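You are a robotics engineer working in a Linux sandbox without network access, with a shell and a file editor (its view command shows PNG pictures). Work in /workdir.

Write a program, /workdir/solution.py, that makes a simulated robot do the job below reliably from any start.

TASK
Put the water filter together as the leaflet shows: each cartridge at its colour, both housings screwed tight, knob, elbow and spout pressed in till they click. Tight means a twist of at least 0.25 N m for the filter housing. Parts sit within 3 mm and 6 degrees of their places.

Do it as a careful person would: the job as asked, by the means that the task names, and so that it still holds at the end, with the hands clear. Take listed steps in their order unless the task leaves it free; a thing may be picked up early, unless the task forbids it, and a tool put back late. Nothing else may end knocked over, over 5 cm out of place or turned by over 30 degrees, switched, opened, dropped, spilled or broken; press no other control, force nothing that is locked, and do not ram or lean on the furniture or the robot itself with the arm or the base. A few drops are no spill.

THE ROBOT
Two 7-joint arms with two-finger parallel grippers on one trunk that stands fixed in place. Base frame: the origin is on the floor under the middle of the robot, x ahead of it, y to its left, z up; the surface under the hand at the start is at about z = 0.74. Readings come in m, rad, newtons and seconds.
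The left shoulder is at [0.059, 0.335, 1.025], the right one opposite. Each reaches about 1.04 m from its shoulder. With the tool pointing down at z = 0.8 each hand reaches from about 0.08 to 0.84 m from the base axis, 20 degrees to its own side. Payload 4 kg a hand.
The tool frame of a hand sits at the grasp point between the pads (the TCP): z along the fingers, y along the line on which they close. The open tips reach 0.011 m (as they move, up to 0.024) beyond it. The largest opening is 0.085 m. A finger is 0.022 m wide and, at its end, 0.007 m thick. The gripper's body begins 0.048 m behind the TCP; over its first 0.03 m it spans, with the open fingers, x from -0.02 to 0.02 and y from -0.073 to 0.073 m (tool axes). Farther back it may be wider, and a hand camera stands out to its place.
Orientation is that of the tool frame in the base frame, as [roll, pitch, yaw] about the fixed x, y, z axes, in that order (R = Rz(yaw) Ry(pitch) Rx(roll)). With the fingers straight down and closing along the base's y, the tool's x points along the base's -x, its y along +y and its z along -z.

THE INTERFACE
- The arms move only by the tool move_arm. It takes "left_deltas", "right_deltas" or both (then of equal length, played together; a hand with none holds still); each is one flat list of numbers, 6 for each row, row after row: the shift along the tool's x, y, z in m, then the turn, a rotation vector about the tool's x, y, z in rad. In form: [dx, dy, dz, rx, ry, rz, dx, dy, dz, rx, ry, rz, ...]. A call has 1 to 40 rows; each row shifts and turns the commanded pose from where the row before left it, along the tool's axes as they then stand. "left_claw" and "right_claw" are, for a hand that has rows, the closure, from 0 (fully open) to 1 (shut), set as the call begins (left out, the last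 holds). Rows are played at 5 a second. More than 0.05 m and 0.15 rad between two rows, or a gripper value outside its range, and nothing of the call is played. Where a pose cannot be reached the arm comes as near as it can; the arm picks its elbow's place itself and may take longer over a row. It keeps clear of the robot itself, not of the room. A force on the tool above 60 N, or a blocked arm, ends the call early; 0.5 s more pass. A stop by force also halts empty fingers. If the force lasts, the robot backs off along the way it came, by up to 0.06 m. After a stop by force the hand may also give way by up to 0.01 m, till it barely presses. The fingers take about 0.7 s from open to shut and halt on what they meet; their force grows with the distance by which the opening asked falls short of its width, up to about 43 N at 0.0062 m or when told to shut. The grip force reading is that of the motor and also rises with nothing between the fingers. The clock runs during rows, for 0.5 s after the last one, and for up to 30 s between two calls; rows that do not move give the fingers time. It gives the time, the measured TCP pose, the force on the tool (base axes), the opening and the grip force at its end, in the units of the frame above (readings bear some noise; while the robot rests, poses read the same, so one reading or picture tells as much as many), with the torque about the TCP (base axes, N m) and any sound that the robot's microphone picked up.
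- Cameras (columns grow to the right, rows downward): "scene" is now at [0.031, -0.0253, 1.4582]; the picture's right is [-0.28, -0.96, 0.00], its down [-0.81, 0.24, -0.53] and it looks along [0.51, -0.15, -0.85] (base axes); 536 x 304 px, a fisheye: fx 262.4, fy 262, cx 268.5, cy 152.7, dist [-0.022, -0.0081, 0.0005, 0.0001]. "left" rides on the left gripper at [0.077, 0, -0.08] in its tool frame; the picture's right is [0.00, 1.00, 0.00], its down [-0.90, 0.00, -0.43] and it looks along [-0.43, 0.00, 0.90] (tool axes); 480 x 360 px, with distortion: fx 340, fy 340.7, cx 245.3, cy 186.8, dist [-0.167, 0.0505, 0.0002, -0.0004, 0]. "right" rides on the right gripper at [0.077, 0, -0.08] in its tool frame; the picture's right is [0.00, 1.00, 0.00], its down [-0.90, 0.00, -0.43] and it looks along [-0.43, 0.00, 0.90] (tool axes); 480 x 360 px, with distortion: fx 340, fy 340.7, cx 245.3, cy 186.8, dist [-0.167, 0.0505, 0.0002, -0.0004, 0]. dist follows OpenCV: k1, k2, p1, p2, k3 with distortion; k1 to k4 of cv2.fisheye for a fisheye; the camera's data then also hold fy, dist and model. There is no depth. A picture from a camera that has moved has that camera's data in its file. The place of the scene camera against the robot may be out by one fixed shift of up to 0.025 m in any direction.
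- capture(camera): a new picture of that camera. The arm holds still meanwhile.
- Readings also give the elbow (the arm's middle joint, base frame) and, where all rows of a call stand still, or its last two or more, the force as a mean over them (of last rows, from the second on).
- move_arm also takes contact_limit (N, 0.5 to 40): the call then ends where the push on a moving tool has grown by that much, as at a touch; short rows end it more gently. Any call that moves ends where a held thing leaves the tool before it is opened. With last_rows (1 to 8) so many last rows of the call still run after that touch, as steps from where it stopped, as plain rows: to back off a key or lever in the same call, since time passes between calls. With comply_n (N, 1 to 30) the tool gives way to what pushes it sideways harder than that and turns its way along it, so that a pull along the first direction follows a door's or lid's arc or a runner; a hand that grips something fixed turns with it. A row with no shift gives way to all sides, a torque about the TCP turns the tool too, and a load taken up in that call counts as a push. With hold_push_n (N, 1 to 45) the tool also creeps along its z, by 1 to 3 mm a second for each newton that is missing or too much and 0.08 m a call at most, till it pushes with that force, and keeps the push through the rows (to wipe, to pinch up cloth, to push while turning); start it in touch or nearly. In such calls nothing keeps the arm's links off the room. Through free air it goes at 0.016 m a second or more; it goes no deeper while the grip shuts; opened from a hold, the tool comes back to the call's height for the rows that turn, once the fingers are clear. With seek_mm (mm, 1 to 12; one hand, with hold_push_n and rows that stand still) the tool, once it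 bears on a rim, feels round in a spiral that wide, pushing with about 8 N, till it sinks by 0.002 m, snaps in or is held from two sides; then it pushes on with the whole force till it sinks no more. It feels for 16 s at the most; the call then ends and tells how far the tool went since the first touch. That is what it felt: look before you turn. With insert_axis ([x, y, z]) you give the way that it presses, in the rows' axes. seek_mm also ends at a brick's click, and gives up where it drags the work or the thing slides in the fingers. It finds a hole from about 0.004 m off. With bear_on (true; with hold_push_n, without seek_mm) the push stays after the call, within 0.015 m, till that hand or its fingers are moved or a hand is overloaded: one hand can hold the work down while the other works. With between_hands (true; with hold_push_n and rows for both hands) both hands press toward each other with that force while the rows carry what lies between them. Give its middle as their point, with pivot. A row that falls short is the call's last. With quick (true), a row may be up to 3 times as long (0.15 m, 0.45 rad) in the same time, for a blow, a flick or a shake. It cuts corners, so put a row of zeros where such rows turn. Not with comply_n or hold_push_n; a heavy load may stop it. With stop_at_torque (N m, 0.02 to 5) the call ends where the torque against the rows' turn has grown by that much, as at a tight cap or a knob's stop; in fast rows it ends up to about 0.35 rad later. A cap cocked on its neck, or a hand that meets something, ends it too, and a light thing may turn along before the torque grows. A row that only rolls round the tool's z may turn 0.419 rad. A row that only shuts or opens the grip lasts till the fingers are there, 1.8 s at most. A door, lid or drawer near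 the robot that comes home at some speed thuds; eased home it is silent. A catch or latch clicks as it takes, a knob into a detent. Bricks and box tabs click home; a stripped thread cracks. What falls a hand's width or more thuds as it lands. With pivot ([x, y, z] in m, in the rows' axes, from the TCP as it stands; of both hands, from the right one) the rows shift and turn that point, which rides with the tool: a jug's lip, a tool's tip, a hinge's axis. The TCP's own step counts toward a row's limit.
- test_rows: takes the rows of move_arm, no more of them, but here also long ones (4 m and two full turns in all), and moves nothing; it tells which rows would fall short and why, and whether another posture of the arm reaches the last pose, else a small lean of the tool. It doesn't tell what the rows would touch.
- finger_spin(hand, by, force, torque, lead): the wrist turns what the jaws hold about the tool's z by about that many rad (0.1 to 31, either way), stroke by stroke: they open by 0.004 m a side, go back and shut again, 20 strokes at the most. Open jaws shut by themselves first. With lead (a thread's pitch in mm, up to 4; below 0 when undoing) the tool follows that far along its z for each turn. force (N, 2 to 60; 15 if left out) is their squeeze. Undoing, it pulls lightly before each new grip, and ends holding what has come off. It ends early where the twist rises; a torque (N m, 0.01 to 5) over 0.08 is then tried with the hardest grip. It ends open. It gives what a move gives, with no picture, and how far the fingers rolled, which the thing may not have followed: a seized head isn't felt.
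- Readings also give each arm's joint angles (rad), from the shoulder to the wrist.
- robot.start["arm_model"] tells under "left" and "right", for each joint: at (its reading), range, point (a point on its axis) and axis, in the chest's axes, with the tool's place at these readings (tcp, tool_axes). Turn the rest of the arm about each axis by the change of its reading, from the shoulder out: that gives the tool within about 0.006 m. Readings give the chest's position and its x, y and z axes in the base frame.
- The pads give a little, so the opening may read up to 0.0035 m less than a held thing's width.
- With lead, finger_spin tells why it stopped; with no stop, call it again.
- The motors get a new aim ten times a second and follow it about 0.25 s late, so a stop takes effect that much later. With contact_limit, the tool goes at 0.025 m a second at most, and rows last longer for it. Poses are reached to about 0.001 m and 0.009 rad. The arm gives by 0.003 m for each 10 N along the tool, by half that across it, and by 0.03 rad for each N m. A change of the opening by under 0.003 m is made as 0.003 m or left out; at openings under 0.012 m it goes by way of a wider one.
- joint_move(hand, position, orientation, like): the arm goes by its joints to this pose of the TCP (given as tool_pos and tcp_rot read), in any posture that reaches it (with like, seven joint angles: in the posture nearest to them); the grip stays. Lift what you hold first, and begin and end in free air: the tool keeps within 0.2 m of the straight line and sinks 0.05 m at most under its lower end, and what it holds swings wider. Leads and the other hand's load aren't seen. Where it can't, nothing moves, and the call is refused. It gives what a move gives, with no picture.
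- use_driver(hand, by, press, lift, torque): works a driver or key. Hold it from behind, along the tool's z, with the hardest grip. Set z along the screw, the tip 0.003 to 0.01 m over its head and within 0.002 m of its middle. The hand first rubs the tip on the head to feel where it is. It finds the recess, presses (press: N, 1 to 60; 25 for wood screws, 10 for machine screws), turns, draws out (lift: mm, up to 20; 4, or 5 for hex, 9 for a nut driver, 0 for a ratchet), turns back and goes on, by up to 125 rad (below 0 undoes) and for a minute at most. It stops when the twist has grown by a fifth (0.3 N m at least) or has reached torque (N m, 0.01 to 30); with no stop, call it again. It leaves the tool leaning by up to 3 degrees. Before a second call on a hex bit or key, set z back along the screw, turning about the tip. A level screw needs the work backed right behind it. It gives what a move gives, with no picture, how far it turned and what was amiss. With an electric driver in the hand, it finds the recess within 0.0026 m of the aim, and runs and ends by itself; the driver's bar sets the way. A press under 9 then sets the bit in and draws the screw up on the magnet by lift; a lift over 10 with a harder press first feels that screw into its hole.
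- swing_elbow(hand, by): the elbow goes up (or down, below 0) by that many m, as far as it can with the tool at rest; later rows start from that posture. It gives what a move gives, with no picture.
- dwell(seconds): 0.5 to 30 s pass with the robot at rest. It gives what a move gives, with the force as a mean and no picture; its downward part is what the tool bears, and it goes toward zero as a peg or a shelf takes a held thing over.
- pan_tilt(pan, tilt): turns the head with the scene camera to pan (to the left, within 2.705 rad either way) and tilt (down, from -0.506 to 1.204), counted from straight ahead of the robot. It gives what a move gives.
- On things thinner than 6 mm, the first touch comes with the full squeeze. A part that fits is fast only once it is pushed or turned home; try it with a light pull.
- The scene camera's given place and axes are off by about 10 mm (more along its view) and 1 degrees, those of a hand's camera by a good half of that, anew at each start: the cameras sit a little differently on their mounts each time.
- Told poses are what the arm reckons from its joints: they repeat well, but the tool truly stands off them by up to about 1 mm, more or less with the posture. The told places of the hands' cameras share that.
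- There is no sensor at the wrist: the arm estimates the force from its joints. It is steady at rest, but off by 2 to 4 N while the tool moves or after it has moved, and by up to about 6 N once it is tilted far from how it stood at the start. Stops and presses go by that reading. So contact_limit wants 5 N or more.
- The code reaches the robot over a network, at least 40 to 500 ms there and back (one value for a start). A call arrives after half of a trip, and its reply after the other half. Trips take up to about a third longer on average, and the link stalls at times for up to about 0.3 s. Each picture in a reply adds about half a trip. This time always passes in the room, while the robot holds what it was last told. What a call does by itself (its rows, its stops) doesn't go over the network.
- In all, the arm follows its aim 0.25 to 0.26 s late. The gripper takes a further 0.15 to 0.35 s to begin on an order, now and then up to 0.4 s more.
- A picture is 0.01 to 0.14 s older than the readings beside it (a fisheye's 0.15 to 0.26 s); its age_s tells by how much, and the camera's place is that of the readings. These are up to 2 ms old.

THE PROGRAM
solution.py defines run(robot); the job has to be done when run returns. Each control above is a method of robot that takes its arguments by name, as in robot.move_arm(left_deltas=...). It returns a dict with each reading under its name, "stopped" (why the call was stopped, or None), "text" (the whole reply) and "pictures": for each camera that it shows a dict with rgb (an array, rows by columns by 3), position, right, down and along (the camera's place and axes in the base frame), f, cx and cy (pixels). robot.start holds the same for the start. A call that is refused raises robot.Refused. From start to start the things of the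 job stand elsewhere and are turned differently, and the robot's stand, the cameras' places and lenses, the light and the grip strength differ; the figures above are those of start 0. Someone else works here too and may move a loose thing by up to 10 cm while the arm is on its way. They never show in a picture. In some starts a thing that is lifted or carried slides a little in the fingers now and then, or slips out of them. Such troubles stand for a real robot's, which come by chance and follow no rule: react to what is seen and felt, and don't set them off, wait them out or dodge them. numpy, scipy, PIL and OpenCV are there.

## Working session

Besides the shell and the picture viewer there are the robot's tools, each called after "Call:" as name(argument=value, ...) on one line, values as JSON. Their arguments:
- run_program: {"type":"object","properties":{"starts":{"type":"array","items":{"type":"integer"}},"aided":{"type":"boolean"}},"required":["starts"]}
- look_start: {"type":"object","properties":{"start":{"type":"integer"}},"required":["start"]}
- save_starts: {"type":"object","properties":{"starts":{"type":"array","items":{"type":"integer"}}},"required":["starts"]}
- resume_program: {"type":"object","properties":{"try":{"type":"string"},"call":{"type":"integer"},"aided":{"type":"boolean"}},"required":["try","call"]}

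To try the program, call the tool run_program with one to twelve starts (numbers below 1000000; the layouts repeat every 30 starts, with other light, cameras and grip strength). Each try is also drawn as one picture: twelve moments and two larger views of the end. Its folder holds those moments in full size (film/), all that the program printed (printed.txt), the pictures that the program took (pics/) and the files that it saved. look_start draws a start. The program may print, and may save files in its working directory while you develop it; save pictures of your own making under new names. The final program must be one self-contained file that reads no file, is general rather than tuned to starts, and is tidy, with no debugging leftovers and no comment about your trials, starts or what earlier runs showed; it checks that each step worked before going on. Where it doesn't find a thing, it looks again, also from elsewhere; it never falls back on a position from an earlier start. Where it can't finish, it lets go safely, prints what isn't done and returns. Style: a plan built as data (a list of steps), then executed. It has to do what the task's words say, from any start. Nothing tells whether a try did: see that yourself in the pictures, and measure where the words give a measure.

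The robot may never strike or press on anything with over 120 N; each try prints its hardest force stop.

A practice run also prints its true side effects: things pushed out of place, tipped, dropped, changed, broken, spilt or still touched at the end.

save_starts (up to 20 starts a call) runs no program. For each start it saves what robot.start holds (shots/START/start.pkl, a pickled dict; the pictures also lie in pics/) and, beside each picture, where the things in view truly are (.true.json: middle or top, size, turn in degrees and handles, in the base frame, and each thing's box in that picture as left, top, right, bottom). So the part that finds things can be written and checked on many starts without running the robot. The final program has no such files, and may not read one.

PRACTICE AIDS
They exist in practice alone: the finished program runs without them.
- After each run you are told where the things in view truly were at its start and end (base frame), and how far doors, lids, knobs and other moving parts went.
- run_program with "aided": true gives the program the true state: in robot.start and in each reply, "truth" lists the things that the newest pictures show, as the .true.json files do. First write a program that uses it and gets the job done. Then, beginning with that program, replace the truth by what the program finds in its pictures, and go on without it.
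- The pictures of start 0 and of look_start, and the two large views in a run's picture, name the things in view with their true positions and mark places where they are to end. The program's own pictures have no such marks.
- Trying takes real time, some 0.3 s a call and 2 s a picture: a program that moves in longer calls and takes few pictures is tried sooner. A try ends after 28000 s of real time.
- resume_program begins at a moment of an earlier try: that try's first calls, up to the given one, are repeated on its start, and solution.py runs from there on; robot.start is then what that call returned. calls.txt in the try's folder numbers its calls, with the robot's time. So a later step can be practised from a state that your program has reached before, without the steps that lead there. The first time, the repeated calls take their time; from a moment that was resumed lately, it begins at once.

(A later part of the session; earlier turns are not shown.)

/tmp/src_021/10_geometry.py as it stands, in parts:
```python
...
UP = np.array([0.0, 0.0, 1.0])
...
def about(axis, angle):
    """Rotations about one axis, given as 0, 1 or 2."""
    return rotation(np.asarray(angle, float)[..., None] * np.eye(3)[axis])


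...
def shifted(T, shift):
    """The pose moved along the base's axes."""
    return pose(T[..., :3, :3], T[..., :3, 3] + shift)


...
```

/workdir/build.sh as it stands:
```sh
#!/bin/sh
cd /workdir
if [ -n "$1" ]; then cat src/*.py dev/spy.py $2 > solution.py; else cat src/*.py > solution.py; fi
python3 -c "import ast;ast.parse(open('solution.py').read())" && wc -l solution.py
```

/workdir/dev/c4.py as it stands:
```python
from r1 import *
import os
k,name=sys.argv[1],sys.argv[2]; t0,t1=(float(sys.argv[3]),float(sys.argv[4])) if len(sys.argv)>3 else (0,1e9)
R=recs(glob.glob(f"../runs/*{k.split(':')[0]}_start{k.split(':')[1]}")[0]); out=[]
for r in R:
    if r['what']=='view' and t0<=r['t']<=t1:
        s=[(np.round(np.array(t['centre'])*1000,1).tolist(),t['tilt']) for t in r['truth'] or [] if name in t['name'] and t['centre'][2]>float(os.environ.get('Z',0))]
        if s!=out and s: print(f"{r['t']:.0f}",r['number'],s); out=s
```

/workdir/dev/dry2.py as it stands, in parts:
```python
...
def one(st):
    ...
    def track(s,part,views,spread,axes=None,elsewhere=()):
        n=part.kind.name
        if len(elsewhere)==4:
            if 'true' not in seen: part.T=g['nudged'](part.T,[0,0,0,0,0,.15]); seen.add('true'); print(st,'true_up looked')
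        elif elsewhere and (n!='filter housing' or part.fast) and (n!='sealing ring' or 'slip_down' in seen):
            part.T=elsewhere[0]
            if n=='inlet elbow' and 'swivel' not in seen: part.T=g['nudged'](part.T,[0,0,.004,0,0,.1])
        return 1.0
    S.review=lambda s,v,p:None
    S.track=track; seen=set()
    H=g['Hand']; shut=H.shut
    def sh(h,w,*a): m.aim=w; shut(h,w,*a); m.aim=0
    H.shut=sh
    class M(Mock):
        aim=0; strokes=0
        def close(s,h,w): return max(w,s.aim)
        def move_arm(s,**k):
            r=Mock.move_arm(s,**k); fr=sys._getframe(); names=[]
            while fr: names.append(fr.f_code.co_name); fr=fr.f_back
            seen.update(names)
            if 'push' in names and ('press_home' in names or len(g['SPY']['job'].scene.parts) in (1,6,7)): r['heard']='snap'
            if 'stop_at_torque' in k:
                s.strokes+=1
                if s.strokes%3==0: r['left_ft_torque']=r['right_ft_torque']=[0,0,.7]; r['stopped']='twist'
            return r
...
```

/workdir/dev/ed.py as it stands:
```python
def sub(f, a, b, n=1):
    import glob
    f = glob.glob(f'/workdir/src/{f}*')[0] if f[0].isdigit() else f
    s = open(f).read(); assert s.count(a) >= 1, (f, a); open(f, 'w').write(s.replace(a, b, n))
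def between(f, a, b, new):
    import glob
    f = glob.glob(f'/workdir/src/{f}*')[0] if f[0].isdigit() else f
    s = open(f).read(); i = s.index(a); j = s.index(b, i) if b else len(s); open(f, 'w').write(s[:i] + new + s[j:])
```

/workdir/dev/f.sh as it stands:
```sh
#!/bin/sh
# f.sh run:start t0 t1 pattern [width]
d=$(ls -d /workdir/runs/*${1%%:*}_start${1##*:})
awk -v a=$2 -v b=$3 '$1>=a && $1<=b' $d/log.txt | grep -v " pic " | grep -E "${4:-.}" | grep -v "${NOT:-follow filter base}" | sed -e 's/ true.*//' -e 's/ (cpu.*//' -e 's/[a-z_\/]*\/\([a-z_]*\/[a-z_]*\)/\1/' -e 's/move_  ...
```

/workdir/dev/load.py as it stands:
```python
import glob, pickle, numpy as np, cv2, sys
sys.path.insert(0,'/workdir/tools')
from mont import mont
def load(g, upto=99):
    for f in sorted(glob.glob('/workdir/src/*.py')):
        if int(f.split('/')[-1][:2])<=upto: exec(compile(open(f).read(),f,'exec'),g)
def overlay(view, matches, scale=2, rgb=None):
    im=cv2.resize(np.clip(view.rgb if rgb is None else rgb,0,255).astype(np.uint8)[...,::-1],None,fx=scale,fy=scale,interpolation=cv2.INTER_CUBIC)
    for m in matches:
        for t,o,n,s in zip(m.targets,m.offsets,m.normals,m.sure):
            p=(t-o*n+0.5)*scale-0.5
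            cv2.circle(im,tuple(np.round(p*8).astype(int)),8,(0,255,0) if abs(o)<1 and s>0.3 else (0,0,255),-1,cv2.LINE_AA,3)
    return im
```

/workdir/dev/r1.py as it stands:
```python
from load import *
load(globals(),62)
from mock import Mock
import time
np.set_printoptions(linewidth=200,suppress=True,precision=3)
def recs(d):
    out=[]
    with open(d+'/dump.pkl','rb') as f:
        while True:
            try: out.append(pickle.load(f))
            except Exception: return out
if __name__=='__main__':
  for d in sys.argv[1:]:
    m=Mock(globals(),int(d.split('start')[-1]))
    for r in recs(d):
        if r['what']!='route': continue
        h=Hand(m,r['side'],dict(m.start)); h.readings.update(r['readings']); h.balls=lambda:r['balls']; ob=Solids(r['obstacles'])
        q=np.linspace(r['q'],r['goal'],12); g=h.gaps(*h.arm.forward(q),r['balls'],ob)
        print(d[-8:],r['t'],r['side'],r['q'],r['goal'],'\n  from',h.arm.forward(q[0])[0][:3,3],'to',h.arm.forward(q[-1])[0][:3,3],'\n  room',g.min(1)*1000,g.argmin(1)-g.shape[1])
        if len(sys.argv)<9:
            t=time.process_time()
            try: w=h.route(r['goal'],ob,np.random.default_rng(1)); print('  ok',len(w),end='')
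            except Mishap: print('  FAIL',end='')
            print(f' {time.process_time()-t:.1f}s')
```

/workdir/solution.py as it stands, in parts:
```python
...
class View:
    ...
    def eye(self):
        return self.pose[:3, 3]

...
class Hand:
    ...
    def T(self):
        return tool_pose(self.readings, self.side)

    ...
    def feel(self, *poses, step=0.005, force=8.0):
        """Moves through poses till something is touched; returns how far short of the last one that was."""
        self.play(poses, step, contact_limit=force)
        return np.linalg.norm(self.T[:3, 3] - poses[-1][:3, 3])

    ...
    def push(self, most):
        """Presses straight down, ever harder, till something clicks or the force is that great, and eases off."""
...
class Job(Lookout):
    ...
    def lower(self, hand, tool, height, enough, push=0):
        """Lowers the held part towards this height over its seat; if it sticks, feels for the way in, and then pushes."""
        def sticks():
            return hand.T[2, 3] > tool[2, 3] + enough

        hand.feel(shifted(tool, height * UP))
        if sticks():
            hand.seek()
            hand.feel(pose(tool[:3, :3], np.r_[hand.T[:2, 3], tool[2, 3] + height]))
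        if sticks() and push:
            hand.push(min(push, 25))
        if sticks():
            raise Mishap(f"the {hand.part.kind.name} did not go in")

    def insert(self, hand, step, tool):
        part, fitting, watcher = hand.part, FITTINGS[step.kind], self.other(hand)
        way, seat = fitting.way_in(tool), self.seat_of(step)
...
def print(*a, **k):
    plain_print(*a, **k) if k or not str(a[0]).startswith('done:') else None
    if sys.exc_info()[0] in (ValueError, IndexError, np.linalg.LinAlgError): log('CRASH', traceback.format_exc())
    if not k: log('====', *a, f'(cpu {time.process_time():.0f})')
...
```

```bash
cd /workdir/dev; export OMP_NUM_THREADS=1 OPENBLAS_NUM_THREADS=1; python3 rl.py 021:257 housing 93 housing 94 2>&1 | tail -3; grep -n "def \|argv" rl.py | head -20
```

```text
  File "/workdir/dev/rl.py", line 55, in <module>
    f=max([f for f in R.follows if w in f['kind'] and f['views'][-1][0]==int(n)],key=lambda f:f['share'])
ValueError: max() iterable argument is empty
8:    def __init__(s,name):
17:    def view(s,n,told=None,cor=None):
23:    def file(s,r):
27:    def of(s,f): return [s.view(*v) for v in f['views']]
28:    def fix(s,items): return items
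29:    def kind(s,f):
33:def err(kind,P,views):
38:def crop(v,kind,T,others,size=400,marks=True,reach=3,pad=.012):
48:def grid(ims,cols,name='/workdir/v/a.png'):
52:    R=Run(sys.argv[1]); ims=[]; a=sys.argv[2:]; marks=not os.environ.get('NOMARK')
```

View /workdir/v/a.png

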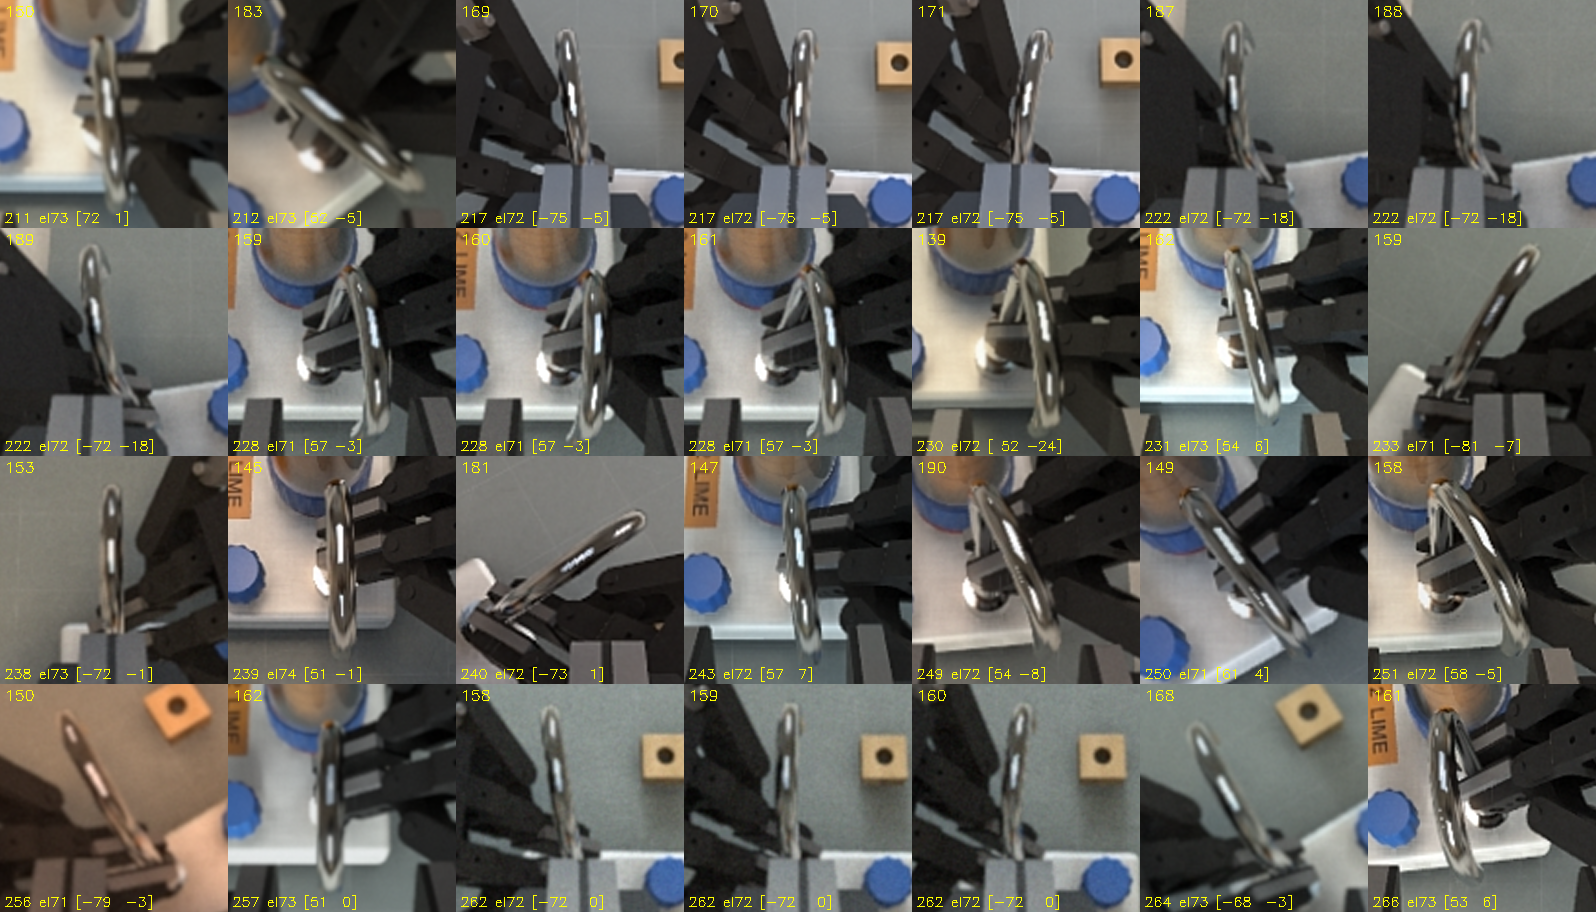

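```bash
cd /workdir/dev; export OMP_NUM_THREADS=1 OPENBLAS_NUM_THREADS=1; python3 rl.py 021:257 housing 94 housing 101 2>&1 | tail -3
```

```text
(no output)
```

View /workdir/v/a.png

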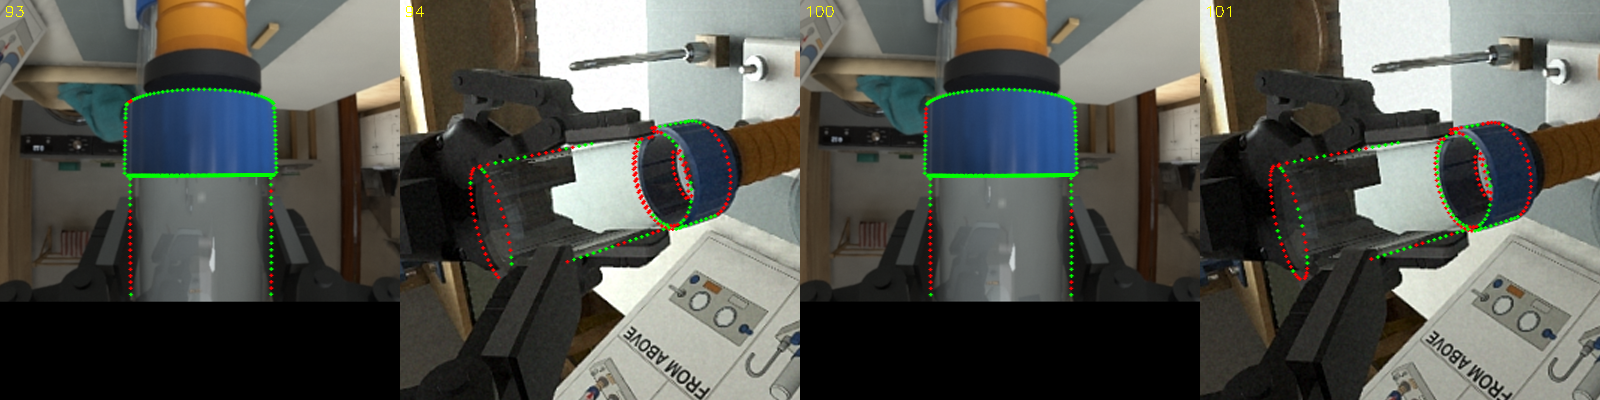

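```bash
cd /workdir/dev; export OMP_NUM_THREADS=1 OPENBLAS_NUM_THREADS=1; python3 - <<'E'
from ed import *
between('75', '        """Lowers the held part towards this height', '        def sticks():', '''        """Lowers the held part towards this height over its seat.

        If it sticks, the hand feels for the way in; then it pushes a push fit, and tries any other part a little aside.
        """
''')
sub('75', '''            hand.push(min(push, 25))
        if sticks():
''', '''            hand.push(min(push, 25))
        for spot in shifted(tool, 0.0018 * about(2, np.arange(8) * np.pi / 4)[:, 0]):
            if sticks() and not push:
                hand.feel(shifted(spot, (hand.T[2, 3] - tool[2, 3] + 0.003) * UP), shifted(spot, height * UP))
        if sticks():
''')
sub('/workdir/dev/dry2.py', "    S.review=lambda s,v,p:None", "    S.review=lambda s,v,p:None; S.fit_in_port=lambda *a:None")
sub('/workdir/dev/dry2.py', "('press_home' in names or len", "('press_home' in names or 'push_home' in names or len")
E
grep -n "def shifted" -A4 ../src/10_geometry.py; cd ..; ./build.sh dev; cd dev; python3 - <<'E'
import numpy as np
g={}; exec(open('/workdir/solution.py').read(),g)
print(g['shifted'](np.eye(4),0.0018*g['about'](2,np.arange(8)*np.pi/4)[:,0])[:,:3,3].round(4))
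E
timeout 550 python3 dry2.py 8 13 25 6 2>&1 | grep -v "done:" | tail -20
```

```text
44:def shifted(T, shift):
45-    """The pose moved along the base's axes."""
46-    return pose(T[..., :3, :3], T[..., :3, 3] + shift)
47-
48-
2354 solution.py
8 true_up looked
end 1056.6 calls 522 pics 138 cpu 62
8 t 1057 calls 384
13 true_up looked
end 1020.0 calls 526 pics 138 cpu 64
13 t 1020 calls 388
25 true_up looked
end 987.1 calls 525 pics 139 cpu 50
25 t 987 calls 386
6 true_up looked
end 1027.0 calls 541 pics 141 cpu 106
6 t 1027 calls 400Traceback (most recent call last):
  File "<stdin>", line 2, in <module>
  File "<string>", line 2278, in <module>
ValueError: invalid literal for int() with base 10: '/workdir/dev'
```

```bash
cd /workdir; for k in 8 13 25 6; do grep -E "push_home|swivel" /tmp/dry_start$k/log.txt | grep -v " pic " | tail -7 | cut -c1-120 | sed -n '1p;4p'; done
```

```text
1031.9 # 509 push_home/swivel/feel/play R move_ 12 contact_limit=8.00 | p 108.0 9.0 103.9 | F 0.0 0.0 0.0 | M 0.00 0.00 
1036.6 # 512 push_home/swivel/push R move_ 1  | p 107.9 9.0 102.4 | F 0.0 0.0 0.0 | M 0.00 0.00 0.00 | w 7.8 g0  HEARD s
 997.6 # 513 push_home/swivel/feel/play R move_ 13 contact_limit=8.00 | p 107.9 31.0 103.9 | F 0.0 0.0 0.0 | M 0.00 0.00
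1002.3 # 516 push_home/swivel/push R move_ 1  | p 107.9 31.0 102.4 | F 0.0 0.0 0.0 | M 0.00 0.00 0.00 | w 7.8 g0  HEARD 
 966.1 # 513 push_home/swivel/feel/play R move_ 12 contact_limit=8.00 | p 107.9 31.0 103.9 | F 0.0 0.0 0.0 | M 0.00 0.00
 970.8 # 516 push_home/swivel/push R move_ 1  | p 107.9 31.0 102.4 | F 0.0 0.0 0.0 | M 0.00 0.00 0.00 | w 7.8 g0  HEARD 
1002.6 # 528 push_home/swivel/feel/play R move_ 13 contact_limit=8.00 | p 105.0 31.4 103.9 | F 0.0 0.0 0.0 | M 0.00 0.00
1007.3 # 531 push_home/swivel/push R move_ 1  | p 105.0 31.4 102.4 | F 0.0 0.0 0.0 | M 0.00 0.00 0.00 | w 7.8 g0  HEARD 
```

Call:
run_program(starts=[278,283,295,276,284,285,275,274,289,297], aided=true)

```text
start 278: the program ran to its end; ended at 1823 s after 777 calls; force stops 0; side effects: none; picture: runs/022_start278/film.png
truly, at the start (base frame, m): sealing ring middle [0.601, 0.215, 0.761], turned -90.0 degrees; pleated cartridge middle [0.731, 0.137, 0.798], turned -70.0 degrees; centring ring middle [0.8, 0.237, 0.756], turned -53.0 degrees; sealing ring middle [0.601, 0.13, 0.761], turned -90.0 degrees; resin cartridge middle [0.686, 0.215, 0.798], turned -90.0 degrees; centring ring middle [0.486, -0.109, 0.744], turned 101.0 degrees; filter housing middle [0.75, -0.216, 0.777], turned -114.0 degrees; filter housing middle [0.867, -0.327, 0.772], turned -88.0 degrees; swan neck spout middle [0.676, -0.25, 0.817], turned -90.0 degrees; inlet elbow middle [0.636, -0.226, 0.76], turned -71.0 degrees; valve knob middle [0.575, -0.265, 0.762], turned -1.0 degrees; filter base middle [0.711, -0.04, 0.784], turned -90.0 degrees; filter parts board middle [0.691, -0.04, 0.754], turned -90.0 degrees
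truly, at the end (base frame, m): pleated cartridge middle [0.725, 0.006, 0.844], turned -43.0 degrees; centring ring middle [0.726, 0.005, 0.884], turned -58.0 degrees; resin cartridge middle [0.726, -0.084, 0.844], turned -89.0 degrees; centring ring middle [0.725, -0.084, 0.884], turned 49.0 degrees; filter housing middle [0.725, 0.006, 0.844], turned 79.0 degrees; filter housing middle [0.725, -0.084, 0.844], turned 137.0 degrees; swan neck spout middle [0.733, -0.166, 0.85], turned -90.0 degrees; inlet elbow middle [0.724, 0.074, 0.808], turned -87.0 degrees; valve knob middle [0.685, -0.144, 0.8], turned -35.0 degrees
elbow clicked into the blue port: the inlet elbow is not home
end 1822.5 calls 777 pics 168 cpu 366

start 283: the program ran to its end; ended at 1579 s after 696 calls; force stops 0; side effects: none; picture: runs/022_start283/film.png
truly, at the start (base frame, m): sealing ring middle [0.749, -0.315, 0.761], turned 90.0 degrees; pleated cartridge middle [0.674, -0.249, 0.798], turned -151.0 degrees; centring ring middle [0.822, -0.392, 0.744], turned 103.0 degrees; sealing ring middle [0.749, -0.23, 0.761], turned 90.0 degrees; resin cartridge middle [0.616, -0.303, 0.798], turned -72.0 degrees; centring ring middle [0.557, -0.298, 0.756], turned -77.0 degrees; filter housing middle [0.574, 0.115, 0.808], turned 90.0 degrees; filter housing middle [0.532, 0.19, 0.776], turned 55.0 degrees; swan neck spout middle [0.674, 0.15, 0.817], turned 90.0 degrees; inlet elbow middle [0.825, 0.115, 0.748], turned 127.0 degrees; valve knob middle [0.723, 0.214, 0.762], turned 58.0 degrees; water filter leaflet middle [0.394, -0.06, 0.873], turned 90.0 degrees; filter base middle [0.639, -0.06, 0.784], turned 90.0 degrees; teal t-shirt middle [0.543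, -0.528, 0.776], its own corners (two of the hem, then the upper outer ends) [[0.539, -0.449, 0.745], [0.547, -0.521, 0.745], [0.445, -0.577, 0.745], [0.62, -0.473, 0.745]], the middle of its top edge [0.52, -0.612, 0.749], 21% lying open; ironing tray middle [0.534, -0.525, 0.755], turned 180.0 degrees; filter parts board middle [0.659, -0.06, 0.754], turned 90.0 degrees
truly, at the end (base frame, m): pleated cartridge middle [0.628, -0.104, 0.844], turned -129.0 degrees; centring ring middle [0.628, -0.105, 0.884], turned 128.0 degrees; resin cartridge middle [0.628, -0.015, 0.844], turned -72.0 degrees; centring ring middle [0.629, -0.016, 0.884], turned -47.0 degrees; filter housing middle [0.628, -0.105, 0.844], turned 61.0 degrees; filter housing middle [0.628, -0.015, 0.844], turned 50.0 degrees; swan neck spout middle [0.62, 0.067, 0.85], turned 90.0 degrees; inlet elbow middle [0.628, -0.173, 0.808], turned 88.0 degrees; valve knob middle [0.669, 0.045, 0.8], turned 90.0 degrees; teal t-shirt middle [0.543, -0.528, 0.776], its own corners (two of the hem, then the upper outer ends) [[0.539, -0.449, 0.745], [0.547, -0.521, 0.745], [0.445, -0.577, 0.745], [0.62, -0.473, 0.745]], the middle of its top edge [0.52, -0.612, 0.749], 21% lying open; ironing tray middle [0.534, -0.525, 0.755], turned 180.0 degrees
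elbow clicked into the blue port: the right hand closed to 0 mm, not to 17 mm
end 1579.3 calls 696 pics 153 cpu 327

start 295: the program ran to its end; ended at 1527 s after 692 calls; force stops 0; side effects: none; picture: runs/022_start295/film.png
truly, at the start (base frame, m): sealing ring middle [0.749, -0.365, 0.761], turned 90.0 degrees; pleated cartridge middle [0.664, -0.28, 0.798], turned 90.0 degrees; centring ring middle [0.609, -0.385, 0.756], turned -79.0 degrees; sealing ring middle [0.749, -0.28, 0.761], turned 90.0 degrees; resin cartridge middle [0.673, -0.447, 0.782], turned 69.0 degrees; centring ring middle [0.779, -0.163, 0.756], turned -153.0 degrees; filter housing middle [0.56, 0.076, 0.777], turned -120.0 degrees; filter housing middle [0.557, 0.18, 0.777], turned -134.0 degrees; swan neck spout middle [0.674, 0.1, 0.817], turned 90.0 degrees; inlet elbow middle [0.716, 0.071, 0.76], turned 82.0 degrees; valve knob middle [0.713, 0.164, 0.762], turned -67.0 degrees; teal t-shirt middle [0.543, -0.579, 0.776], its own corners (two of the hem, then the upper outer ends) [[0.539, -0.5, 0.745], [0.547, -0.572, 0.745], [0.444, -0.628, 0.745], [0.62, -0.525, 0.745]], the middle of its top edge [0.519, -0.663, 0.749], 21% lying open; ironing tray middle [0.534, -0.576, 0.755], turned 180.0 degrees; water filter leaflet middle [0.389, -0.133, 0.873], turned 89.0 degrees; filter base middle [0.639, -0.11, 0.784], turned 90.0 degrees; filter parts board middle [0.659, -0.11, 0.754], turned 90.0 degrees
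truly, at the end (base frame, m): pleated cartridge middle [0.628, -0.154, 0.844], turned 105.0 degrees; centring ring middle [0.628, -0.154, 0.884], turned -23.0 degrees; sealing ring middle [0.628, -0.064, 0.786], turned 141.0 degrees; resin cartridge middle [0.629, -0.065, 0.844], turned 139.0 degrees; centring ring middle [0.629, -0.064, 0.884], turned -155.0 degrees; filter housing middle [0.628, -0.155, 0.844], turned 153.0 degrees; filter housing middle [0.628, -0.065, 0.844], turned 17.0 degrees; swan neck spout middle [0.621, 0.017, 0.85], turned 89.0 degrees; inlet elbow middle [0.627, -0.223, 0.808], turned 88.0 degrees; valve knob middle [0.669, -0.005, 0.8], turned -56.0 degrees; teal t-shirt middle [0.543, -0.579, 0.776], its own corners (two of the hem, then the upper outer ends) [[0.539, -0.5, 0.745], [0.547, -0.572, 0.745], [0.444, -0.628, 0.745], [0.62, -0.525, 0.745]], the middle of its top edge [0.519, -0.663, 0.749], 21% lying open; ironing tray middle [0.534, -0.576, 0.755], turned 180.0 degrees
knob clicked onto the valve: the valve knob is not where it was
end 1527.0 calls 692 pics 151 cpu 317

start 276: the program ran to its end; ended at 1967 s after 849 calls; force stops 0; side effects: none; picture: runs/022_start276/film.png
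truly, at the start (base frame, m): sealing ring middle [0.749, -0.165, 0.761], turned 90.0 degrees; pleated cartridge middle [0.664, -0.08, 0.798], turned 90.0 degrees; centring ring middle [0.499, -0.217, 0.744], turned 23.0 degrees; sealing ring middle [0.749, -0.08, 0.761], turned 90.0 degrees; resin cartridge middle [0.689, -0.133, 0.798], turned 80.0 degrees; centring ring middle [0.844, -0.195, 0.744], turned -134.0 degrees; filter housing middle [0.574, 0.265, 0.808], turned 90.0 degrees; filter housing middle [0.539, 0.346, 0.777], turned 172.0 degrees; swan neck spout middle [0.674, 0.3, 0.817], turned 90.0 degrees; inlet elbow middle [0.721, 0.259, 0.76], turned -1.0 degrees; valve knob middle [0.823, 0.365, 0.75], turned 1.0 degrees; water filter leaflet middle [0.389, 0.074, 0.873], turned 90.0 degrees; teal t-shirt middle [0.543, -0.378, 0.776], its own corners (two of the hem, then the upper outer ends) [[0.539, -0.299, 0.745], [0.547, -0.371, 0.745], [0.445, -0.427, 0.745], [0.62, -0.323, 0.745]], the middle of its top edge [0.52, -0.462, 0.749], 21% lying open; filter base middle [0.639, 0.09, 0.784], turned 90.0 degrees; ironing tray middle [0.534, -0.375, 0.755], turned 180.0 degrees; filter parts board middle [0.659, 0.09, 0.754], turned 90.0 degrees
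truly, at the end (base frame, m): sealing ring middle [0.627, 0.046, 0.786], turned 99.0 degrees; pleated cartridge middle [0.628, 0.046, 0.844], turned 123.0 degrees; centring ring middle [0.629, 0.136, 0.884], turned 128.0 degrees; sealing ring middle [0.628, 0.136, 0.786], turned 82.0 degrees; resin cartridge middle [0.628, 0.136, 0.844], turned 116.0 degrees; centring ring middle [0.628, 0.046, 0.884], turned -129.0 degrees; filter housing middle [0.628, 0.046, 0.844], turned 0.0 degrees; filter housing middle [0.628, 0.136, 0.844], turned 4.0 degrees; swan neck spout middle [0.669, 0.303, 0.816], turned 99.0 degrees; inlet elbow middle [0.721, 0.259, 0.76], turned -1.0 degrees; teal t-shirt middle [0.543, -0.378, 0.776], its own corners (two of the hem, then the upper outer ends) [[0.539, -0.299, 0.745], [0.547, -0.371, 0.745], [0.445, -0.427, 0.745], [0.62, -0.323, 0.745]], the middle of its top edge [0.52, -0.462, 0.749], 21% lying open; ironing tray middle [0.534, -0.375, 0.755], turned 180.0 degrees
knob clicked onto the valve: the valve knob slipped out of the fingers
knob clicked onto the valve: the valve knob was not found
knob clicked onto the valve: the valve knob was not found
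knob clicked onto the valve: the valve knob was not found
knob clicked onto the valve: the valve knob was not found
knob clicked onto the valve: the valve knob was not found
knob clicked onto the valve: the valve knob was not found
knob clicked onto the valve: the valve knob was not found
knob clicked onto the valve: the valve knob was not found
knob clicked onto the valve: the valve knob was not found
not done: knob clicked onto the valve
not done: elbow clicked into the blue port
not done: spout clicked into the chrome port
end 1966.7 calls 849 pics 261 cpu 355

start 284: the program ran to its end; ended at 1578 s after 673 calls; force stops 0; side effects: none; picture: runs/022_start284/film.png
truly, at the start (base frame, m): sealing ring middle [0.749, -0.265, 0.761], turned 90.0 degrees; pleated cartridge middle [0.65, -0.208, 0.798], turned -65.0 degrees; centring ring middle [0.562, -0.301, 0.756], turned -173.0 degrees; sealing ring middle [0.749, -0.18, 0.761], turned 90.0 degrees; resin cartridge middle [0.639, -0.301, 0.798], turned -35.0 degrees; centring ring middle [0.801, 0.05, 0.755], turned 44.0 degrees; filter housing middle [0.568, 0.175, 0.777], turned 149.0 degrees; filter housing middle [0.545, 0.281, 0.776], turned 161.0 degrees; swan neck spout middle [0.674, 0.2, 0.817], turned 90.0 degrees; inlet elbow middle [0.754, 0.172, 0.776], turned 90.0 degrees; valve knob middle [0.718, 0.242, 0.762], turned 12.0 degrees; water filter leaflet middle [0.395, -0.014, 0.873], turned 90.0 degrees; filter base middle [0.639, -0.01, 0.784], turned 90.0 degrees; filter parts board middle [0.659, -0.01, 0.754], turned 90.0 degrees; teal t-shirt middle [0.543, -0.478, 0.776], its own corners (two of the hem, then the upper outer ends) [[0.539, -0.399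, 0.745], [0.547, -0.471, 0.745], [0.445, -0.527, 0.745], [0.62, -0.423, 0.745]], the middle of its top edge [0.52, -0.562, 0.749], 21% lying open
truly, at the end (base frame, m): pleated cartridge middle [0.627, -0.056, 0.844], turned -70.0 degrees; centring ring middle [0.628, -0.056, 0.884], turned 144.0 degrees; resin cartridge middle [0.627, 0.035, 0.844], turned -39.0 degrees; centring ring middle [0.628, 0.035, 0.884], turned -35.0 degrees; filter housing middle [0.627, 0.035, 0.844], turned 1.0 degrees; filter housing middle [0.627, -0.055, 0.844], turned -5.0 degrees; swan neck spout middle [0.62, 0.116, 0.85], turned 90.0 degrees; inlet elbow middle [0.627, -0.123, 0.808], turned 91.0 degrees; valve knob middle [0.668, 0.095, 0.8], turned 39.0 degrees; teal t-shirt middle [0.543, -0.478, 0.776], its own corners (two of the hem, then the upper outer ends) [[0.539, -0.399, 0.745], [0.547, -0.471, 0.745], [0.445, -0.527, 0.745], [0.62, -0.423, 0.745]], the middle of its top edge [0.52, -0.562, 0.749], 21% lying open; ironing tray middle [0.534, -0.475, 0.755], turned 180.0 degrees
elbow clicked into the blue port: the inlet elbow is not home
end 1577.5 calls 673 pics 149 cpu 330

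start 285: the program ran to its end; ended at 1345 s after 656 calls; force stops 0; side effects: none; picture: runs/022_start285/film.png
truly, at the start (base frame, m): sealing ring middle [0.749, -0.265, 0.761], turned 90.0 degrees; pleated cartridge middle [0.672, -0.213, 0.798], turned -88.0 degrees; centring ring middle [0.614, -0.195, 0.756], turned 6.0 degrees; sealing ring middle [0.749, -0.18, 0.761], turned 90.0 degrees; resin cartridge middle [0.689, -0.28, 0.798], turned -100.0 degrees; centring ring middle [0.872, -0.149, 0.744], turned 132.0 degrees; filter housing middle [0.574, 0.165, 0.808], turned 90.0 degrees; filter housing middle [0.586, 0.28, 0.776], turned -179.0 degrees; swan neck spout middle [0.674, 0.2, 0.817], turned 90.0 degrees; inlet elbow middle [0.831, 0.212, 0.748], turned -89.0 degrees; valve knob middle [0.734, 0.277, 0.762], turned 121.0 degrees; water filter leaflet middle [0.39, -0.025, 0.873], turned 89.0 degrees; teal t-shirt middle [0.543, -0.478, 0.776], its own corners (two of the hem, then the upper outer ends) [[0.539, -0.399, 0.745], [0.547, -0.471, 0.745], [0.445, -0.527, 0.745], [0.62, -0.423, 0.745]], the middle of its top edge [0.52, -0.562, 0.749], 21% lying open; ironing tray middle [0.534, -0.475, 0.755], turned 180.0 degrees; filter base middle [0.639, -0.01, 0.784], turned 90.0 degrees; filter parts board middle [0.659, -0.01, 0.754], turned 90.0 degrees
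truly, at the end (base frame, m): pleated cartridge middle [0.628, -0.054, 0.844], turned -84.0 degrees; centring ring middle [0.629, -0.054, 0.884], turned 5.0 degrees; sealing ring middle [0.628, 0.036, 0.786], turned 131.0 degrees; resin cartridge middle [0.628, 0.036, 0.844], turned -96.0 degrees; centring ring middle [0.629, 0.035, 0.884], turned -172.0 degrees; filter housing middle [0.628, -0.054, 0.844], turned 85.0 degrees; filter housing middle [0.628, 0.036, 0.844], turned 0.0 degrees; swan neck spout middle [0.62, 0.117, 0.85], turned 90.0 degrees; inlet elbow middle [0.627, -0.122, 0.808], turned 89.0 degrees; valve knob middle [0.669, 0.095, 0.8], turned 111.0 degrees; teal t-shirt middle [0.543, -0.478, 0.776], its own corners (two of the hem, then the upper outer ends) [[0.539, -0.399, 0.745], [0.547, -0.471, 0.745], [0.445, -0.527, 0.745], [0.62, -0.423, 0.745]], the middle of its top edge [0.52, -0.562, 0.749], 21% lying open; ironing tray middle [0.534, -0.475, 0.755], turned 180.0 degrees
end 1344.8 calls 656 pics 152 cpu 337

start 275: the program ran to its end; ended at 1690 s after 761 calls; force stops 0; side effects: none; picture: runs/022_start275/film.png
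truly, at the start (base frame, m): sealing ring middle [0.749, -0.315, 0.761], turned 90.0 degrees; pleated cartridge middle [0.619, -0.257, 0.798], turned 99.0 degrees; centring ring middle [0.535, -0.292, 0.756], turned -166.0 degrees; sealing ring middle [0.749, -0.23, 0.761], turned 90.0 degrees; resin cartridge middle [0.641, -0.318, 0.798], turned 162.0 degrees; centring ring middle [0.742, -0.027, 0.756], turned -60.0 degrees; filter housing middle [0.574, 0.115, 0.808], turned 90.0 degrees; filter housing middle [0.486, 0.229, 0.772], turned 45.0 degrees; swan neck spout middle [0.674, 0.15, 0.817], turned 90.0 degrees; inlet elbow middle [0.717, 0.12, 0.76], turned -120.0 degrees; valve knob middle [0.775, 0.205, 0.762], turned -31.0 degrees; water filter leaflet middle [0.396, -0.067, 0.873], turned 89.0 degrees; filter base middle [0.639, -0.06, 0.784], turned 90.0 degrees; filter parts board middle [0.659, -0.06, 0.754], turned 90.0 degrees; teal t-shirt middle [0.543, -0.528, 0.776], its own corners (two of the hem, then the upper outer ends) [[0.539, -0.449, 0.745], [0.547, -0.521, 0.745], [0.445, -0.577, 0.745], [0.62, -0.473, 0.745]], the middle of its top edge [0.52, -0.612, 0.749], 21% lying open; ironing tray middle [0.534, -0.525, 0.755], turned 180.0 degrees
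truly, at the end (base frame, m): pleated cartridge middle [0.629, -0.104, 0.844], turned 98.0 degrees; centring ring middle [0.629, -0.104, 0.884], turned -124.0 degrees; resin cartridge middle [0.629, -0.015, 0.844], turned -156.0 degrees; centring ring middle [0.629, -0.014, 0.884], turned -64.0 degrees; filter housing middle [0.629, -0.105, 0.844], turned 84.0 degrees; filter housing middle [0.629, -0.015, 0.844], turned 42.0 degrees; swan neck spout middle [0.622, 0.067, 0.85], turned 90.0 degrees; inlet elbow middle [0.629, -0.173, 0.808], turned 90.0 degrees; valve knob middle [0.67, 0.045, 0.8], turned -79.0 degrees; teal t-shirt middle [0.543, -0.528, 0.776], its own corners (two of the hem, then the upper outer ends) [[0.539, -0.449, 0.745], [0.547, -0.521, 0.745], [0.445, -0.577, 0.745], [0.62, -0.473, 0.745]], the middle of its top edge [0.52, -0.612, 0.749], 21% lying open; ironing tray middle [0.534, -0.525, 0.755], turned 180.0 degrees
centring ring on the resin cartridge: the centring ring cannot be made out in the fingers
end 1689.6 calls 761 pics 182 cpu 405

start 274: the program ran to its end; ended at 1492 s after 666 calls; force stops 0; side effects: none; picture: runs/022_start274/film.png
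truly, at the start (base frame, m): sealing ring middle [0.749, -0.315, 0.761], turned 90.0 degrees; pleated cartridge middle [0.646, -0.228, 0.798], turned -176.0 degrees; centring ring middle [0.502, -0.336, 0.75], turned 90.0 degrees; sealing ring middle [0.749, -0.23, 0.761], turned 90.0 degrees; resin cartridge middle [0.641, -0.302, 0.798], turned 93.0 degrees; centring ring middle [0.537, -0.161, 0.756], turned 19.0 degrees; filter housing middle [0.596, 0.128, 0.777], turned 85.0 degrees; filter housing middle [0.562, 0.226, 0.776], turned 43.0 degrees; swan neck spout middle [0.674, 0.15, 0.817], turned 90.0 degrees; inlet elbow middle [0.754, 0.122, 0.776], turned 90.0 degrees; valve knob middle [0.823, 0.157, 0.75], turned 97.0 degrees; water filter leaflet middle [0.383, -0.051, 0.873], turned 90.0 degrees; filter base middle [0.639, -0.06, 0.784], turned 90.0 degrees; filter parts board middle [0.659, -0.06, 0.754], turned 90.0 degrees
truly, at the end (base frame, m): pleated cartridge middle [0.627, -0.104, 0.844], turned -165.0 degrees; centring ring middle [0.628, -0.104, 0.884], turned 6.0 degrees; sealing ring middle [0.628, -0.014, 0.786], turned 124.0 degrees; resin cartridge middle [0.629, -0.014, 0.844], turned 90.0 degrees; centring ring middle [0.629, -0.015, 0.884], turned -11.0 degrees; filter housing middle [0.628, -0.104, 0.844], turned -106.0 degrees; filter housing middle [0.629, -0.014, 0.844], turned 11.0 degrees; swan neck spout middle [0.621, 0.067, 0.85], turned 91.0 degrees; inlet elbow middle [0.628, -0.172, 0.808], turned 91.0 degrees; valve knob middle [0.669, 0.045, 0.8], turned 36.0 degrees; teal t-shirt middle [0.543, -0.528, 0.776], its own corners (two of the hem, then the upper outer ends) [[0.539, -0.449, 0.745], [0.547, -0.521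, 0.745], [0.445, -0.577, 0.745], [0.62, -0.473, 0.745]], the middle of its top edge [0.52, -0.612, 0.749], 21% lying open; ironing tray middle [0.534, -0.525, 0.755], turned 180.0 degrees
end 1492.2 calls 666 pics 145 cpu 314

start 289: the program ran to its end; ended at 2400 s after 1151 calls; force stops 0; side effects: none; picture: runs/022_start289/film.png
truly, at the start (base frame, m): sealing ring middle [0.749, -0.265, 0.761], turned 90.0 degrees; pleated cartridge middle [0.606, -0.222, 0.798], turned 5.0 degrees; centring ring middle [0.819, -0.345, 0.744], turned 109.0 degrees; sealing ring middle [0.749, -0.18, 0.761], turned 90.0 degrees; resin cartridge middle [0.613, -0.278, 0.798], turned -159.0 degrees; centring ring middle [0.863, -0.1, 0.744], turned 153.0 degrees; filter housing middle [0.574, 0.165, 0.808], turned 90.0 degrees; filter housing middle [0.476, 0.234, 0.767], turned -156.0 degrees; swan neck spout middle [0.674, 0.2, 0.817], turned 90.0 degrees; inlet elbow middle [0.713, 0.189, 0.76], turned 76.0 degrees; valve knob middle [0.775, 0.233, 0.762], turned 13.0 degrees; water filter leaflet middle [0.392, -0.019, 0.873], turned 92.0 degrees; filter base middle [0.639, -0.01, 0.784], turned 90.0 degrees; teal t-shirt middle [0.543, -0.478, 0.776], its own corners (two of the hem, then the upper outer ends) [[0.539, -0.399, 0.745], [0.547, -0.471, 0.745], [0.445, -0.527, 0.745], [0.62, -0.423, 0.745]], the middle of its top edge [0.52, -0.562, 0.749], 21% lying open; filter parts board middle [0.659, -0.01, 0.754], turned 90.0 degrees; ironing tray middle [0.534, -0.475, 0.755], turned 180.0 degrees
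truly, at the end (base frame, m): pleated cartridge middle [0.628, -0.054, 0.844], turned -12.0 degrees; centring ring middle [0.628, -0.054, 0.884], turned 124.0 degrees; sealing ring middle [0.628, 0.036, 0.786], turned 137.0 degrees; resin cartridge middle [0.628, 0.035, 0.844], turned -179.0 degrees; centring ring middle [0.629, 0.035, 0.884], turned 154.0 degrees; filter housing middle [0.628, -0.055, 0.844], turned 54.0 degrees; filter housing middle [0.629, 0.035, 0.844], turned 130.0 degrees; swan neck spout middle [0.621, 0.117, 0.85], turned 89.0 degrees; inlet elbow middle [0.628, -0.123, 0.808], turned 92.0 degrees; valve knob middle [0.669, 0.095, 0.8], turned -63.0 degrees; teal t-shirt middle [0.543, -0.478, 0.776], its own corners (two of the hem, then the upper outer ends) [[0.539, -0.399, 0.745], [0.547, -0.471, 0.745], [0.445, -0.527, 0.745], [0.62, -0.423, 0.745]], the middle of its top edge [0.52, -0.562, 0.749], 21% lying open; ironing tray middle [0.534, -0.475, 0.755], turned 180.0 degrees
elbow clicked into the blue port: the left hand met something on its way to the inlet elbow
elbow clicked into the blue port: the left hand met something on its way to the inlet elbow
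elbow clicked into the blue port: there is no way to grip the inlet elbow
elbow clicked into the blue port: the left hand met something on its way to the inlet elbow
elbow clicked into the blue port: the left hand met something on its way to the inlet elbow
elbow clicked into the blue port: the inlet elbow is not where it was
elbow clicked into the blue port: the left hand met something on its way to the inlet elbow
elbow clicked into the blue port: there is no way to grip the inlet elbow
elbow clicked into the blue port: the left hand met something on its way to the inlet elbow
end 2399.8 calls 1151 pics 339 cpu 439

start 297: the program ran to its end; ended at 1886 s after 804 calls; force stops 0; side effects: none; picture: runs/022_start297/film.png
truly, at the start (base frame, m): sealing ring middle [0.601, 0.215, 0.761], turned -90.0 degrees; pleated cartridge middle [0.716, 0.163, 0.798], turned -63.0 degrees; centring ring middle [0.61, 0.291, 0.744], turned -26.0 degrees; sealing ring middle [0.601, 0.13, 0.761], turned -90.0 degrees; resin cartridge middle [0.726, 0.297, 0.782], turned 13.0 degrees; centring ring middle [0.808, 0.264, 0.754], turned -88.0 degrees; filter housing middle [0.776, -0.215, 0.808], turned -90.0 degrees; filter housing middle [0.774, -0.284, 0.777], turned -97.0 degrees; swan neck spout middle [0.676, -0.25, 0.817], turned -90.0 degrees; inlet elbow middle [0.534, -0.239, 0.757], turned 174.0 degrees; valve knob middle [0.621, -0.276, 0.762], turned -170.0 degrees; filter base middle [0.711, -0.04, 0.784], turned -90.0 degrees; filter parts board middle [0.691, -0.04, 0.754], turned -90.0 degrees; teal t-shirt middle [0.806, 0.429, 0.776], its own corners (two of the hem, then the upper outer ends) [[0.811, 0.35, 0.745], [0.803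, 0.422, 0.745], [0.905, 0.478, 0.745], [0.73, 0.374, 0.745]], the middle of its top edge [0.83, 0.513, 0.749], 21% lying open
truly, at the end (base frame, m): pleated cartridge middle [0.724, 0.005, 0.844], turned -53.0 degrees; centring ring middle [0.725, 0.006, 0.884], turned -101.0 degrees; resin cartridge middle [0.724, -0.084, 0.844], turned -46.0 degrees; centring ring middle [0.725, -0.085, 0.884], turned -158.0 degrees; filter housing middle [0.724, 0.005, 0.844], turned -72.0 degrees; filter housing middle [0.724, -0.085, 0.844], turned 77.0 degrees; swan neck spout middle [0.732, -0.166, 0.85], turned -88.0 degrees; inlet elbow middle [0.724, 0.073, 0.808], turned -87.0 degrees; valve knob middle [0.684, -0.145, 0.8], turned -131.0 degrees
elbow clicked into the blue port: the inlet elbow slipped out of the fingers
elbow clicked into the blue port: the inlet elbow slipped out of the fingers
end 1885.8 calls 804 pics 167 cpu 344
```

```bash
cd /workdir/dev; export OMP_NUM_THREADS=1 OPENBLAS_NUM_THREADS=1; grep "====" ../runs/022_start276/log.txt | sed -n '8,12p' | cut -c1-130; t=$(grep "slipped out" ../runs/022_start276/log.txt | head -1 | cut -d' ' -f1 | cut -d. -f1); t=$(grep "==== knob.*slipped" ../runs/022_start276/log.txt | awk '{print int($1)}'); ./f.sh 022:276 $((t-75)) $((t+8)) "." 170 | tail -32; python3 c4.py 022:276 knob $((t-80)) 3000 | head -20
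```

```text
1192.4 ==== done: housing screwed over the resin cartridge (cpu 264)
1228.6 ==== knob clicked onto the valve: the valve knob slipped out of the fingers (cpu 266)
1323.8 ==== knob clicked onto the valve: the valve knob was not found (cpu 277)
1402.0 ==== knob clicked onto the valve: the valve knob was not found (cpu 287)
1482.8 ==== knob clicked onto the valve: the valve knob was not found (cpu 297)
1153.5 # 500 screw_tight L 17 | p 46.3 11.8 152.1 | F 0.5 -1.6 -1.7 | w 60.3 g0 
1155.5 # 501 screw_tight/shut L 1 left_claw=1 | p 46.3 11.6 152.7 | F 0.0 -1.4 1.0 | w 48.4 g44 
1159.6 # 502 screw_tight L 17 ST | p 43.0 11.5 151.8 | F -1.9 -0.3 4.0 | w 48.4 g44 
1161.3 # 503 screw_tight/jaws L 1 left_claw=0.29 | p 43.0 11.6 151.7 | F -0.7 -0.7 -0.2 | w 60.3 g0 
1165.5 # 504 screw_tight L 17 | p 46.6 11.2 152.6 | F 0.8 -1.2 -1.2 | w 60.3 g0 
1167.5 # 505 screw_tight/shut L 1 left_claw=1 | p 46.5 11.5 152.8 | F 0.5 -0.6 0.9 | w 48.7 g44 
1172.0 # 506 screw_tight L 17 ST | p 42.9 11.4 152.0 | F 0.8 -1.3 1.8 | w 48.7 g44 STOP 17
1173.0 # 507 screw_tight L 1 | p 42.9 11.4 152.0 | F -0.2 -1.0 0.3 | w 48.7 g44 
1173.9 # 508 screw_tight L 1 | p 42.9 11.5 152.0 | F 0.9 -1.5 0.0 | w 48.7 g45 
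1175.2 # 509 screw_tight/jaws L 1 left_claw=0.29 | p 42.9 11.5 152.0 | F 0.5 -0.5 -0.7 | w 60.9 g0 
1176.3 # 510 slide L 2 | p 42.9 11.4 212.5 | F 0.7 -0.5 -1.9 | w 60.9 g0 
1192.4 # 512 travel/swing R joint | p -82.5 96.1 146.6 | F -0.4 -2.2 0.3 | w 51.6 g0 
1192.4 filter housing inspect [111, 112] share 0.70 n 265 moved -0.0 -0.2 -5.4 0.6deg ERR -0.0 -0.8 -0.8 tilt 0.8/0
1192.4 filter housing inspect [111, 112] share 0.71 n 266 moved -0.2 -0.6 0.3 0.6deg ERR -0.0 -0.8 -0.8 tilt 0.8/0
1192.4 ==== done: housing screwed over the resin cartridge
1205.4 # 514 travel/swing R joint | p -572.0 236.9 391.5 | F 0.9 0.2 0.8 | w 51.6 g0 
1206.7 # 515 take/jaws L 1 left_claw=0.43 | p 43.6 11.4 212.2 | F 0.0 -0.4 -1.0 | w 48.7 g0 
1208.5 # 516 travel/swing L joint | p 7.3 55.0 310.4 | F 0.0 -1.1 -1.3 | w 48.7 g0 
1214.9 # 517 travel/swing L joint | p 242.6 -183.7 138.8 | F -1.5 1.0 1.0 | w 48.7 g0 
1216.3 # 518 travel/swing L joint | p 272.3 -141.0 123.7 | F -0.4 0.1 1.2 | w 48.7 g0 
1216.3 valve knob locate [113] share 0.93 n 41 moved 0.1 0.5 -0.0 0.0deg ERR 0.3 0.2 -0.0 tilt 0.0/0
1220.4 # 520 feel L 14 c8 | p 273.5 -163.1 63.3 | F -1.5 0.9 -0.2 | w 48.7 g0 
1220.4 valve knob locate [113, 114] share 0.84 n 87 moved -0.9 -0.1 1.0 0.1deg ERR -0.6 0.1 1.0 tilt 0.1/0
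1223.1 # 522 feel L 7 c8 | p 275.1 -174.5 30.5 | F -1.1 1.0 0.1 | w 48.7 g0 
1225.1 # 523 close_in/shut L 1 left_claw=1 | p 275.3 -174.4 31.1 | F -1.7 0.9 -0.4 | w 25.2 g45 
1226.6 # 524 slide L 3 | p 274.9 -174.0 121.4 | F -0.1 2.0 0.5 | w 25.2 g45 
1228.6 # 525 travel/swing L joint | p 266.5 -176.6 228.7 | F -0.8 0.5 0.1 | w 0.0 g36 STOP stopped (left hand): the held thing left the tool; the commanded pose HEARD thu
1228.6 ==== knob clicked onto the valve: the valve knob slipped out of the fingers
1230.1 # 526 recover/jaws L 1 left_claw=0.43 | p 266.5 -176.6 228.3 | F -1.1 0.6 -0.1 | w 48.7 g0 
1232.8 # 527 travel/swing L joint | p 244.4 -110.1 198.4 | F 0.6 0.0 -0.2 | w 48.7 g0 
1176 111 [([823.0, 365.0, 750.0], 0)]
1233 115 [([805.0, 595.0, 753.0], 90)]
```

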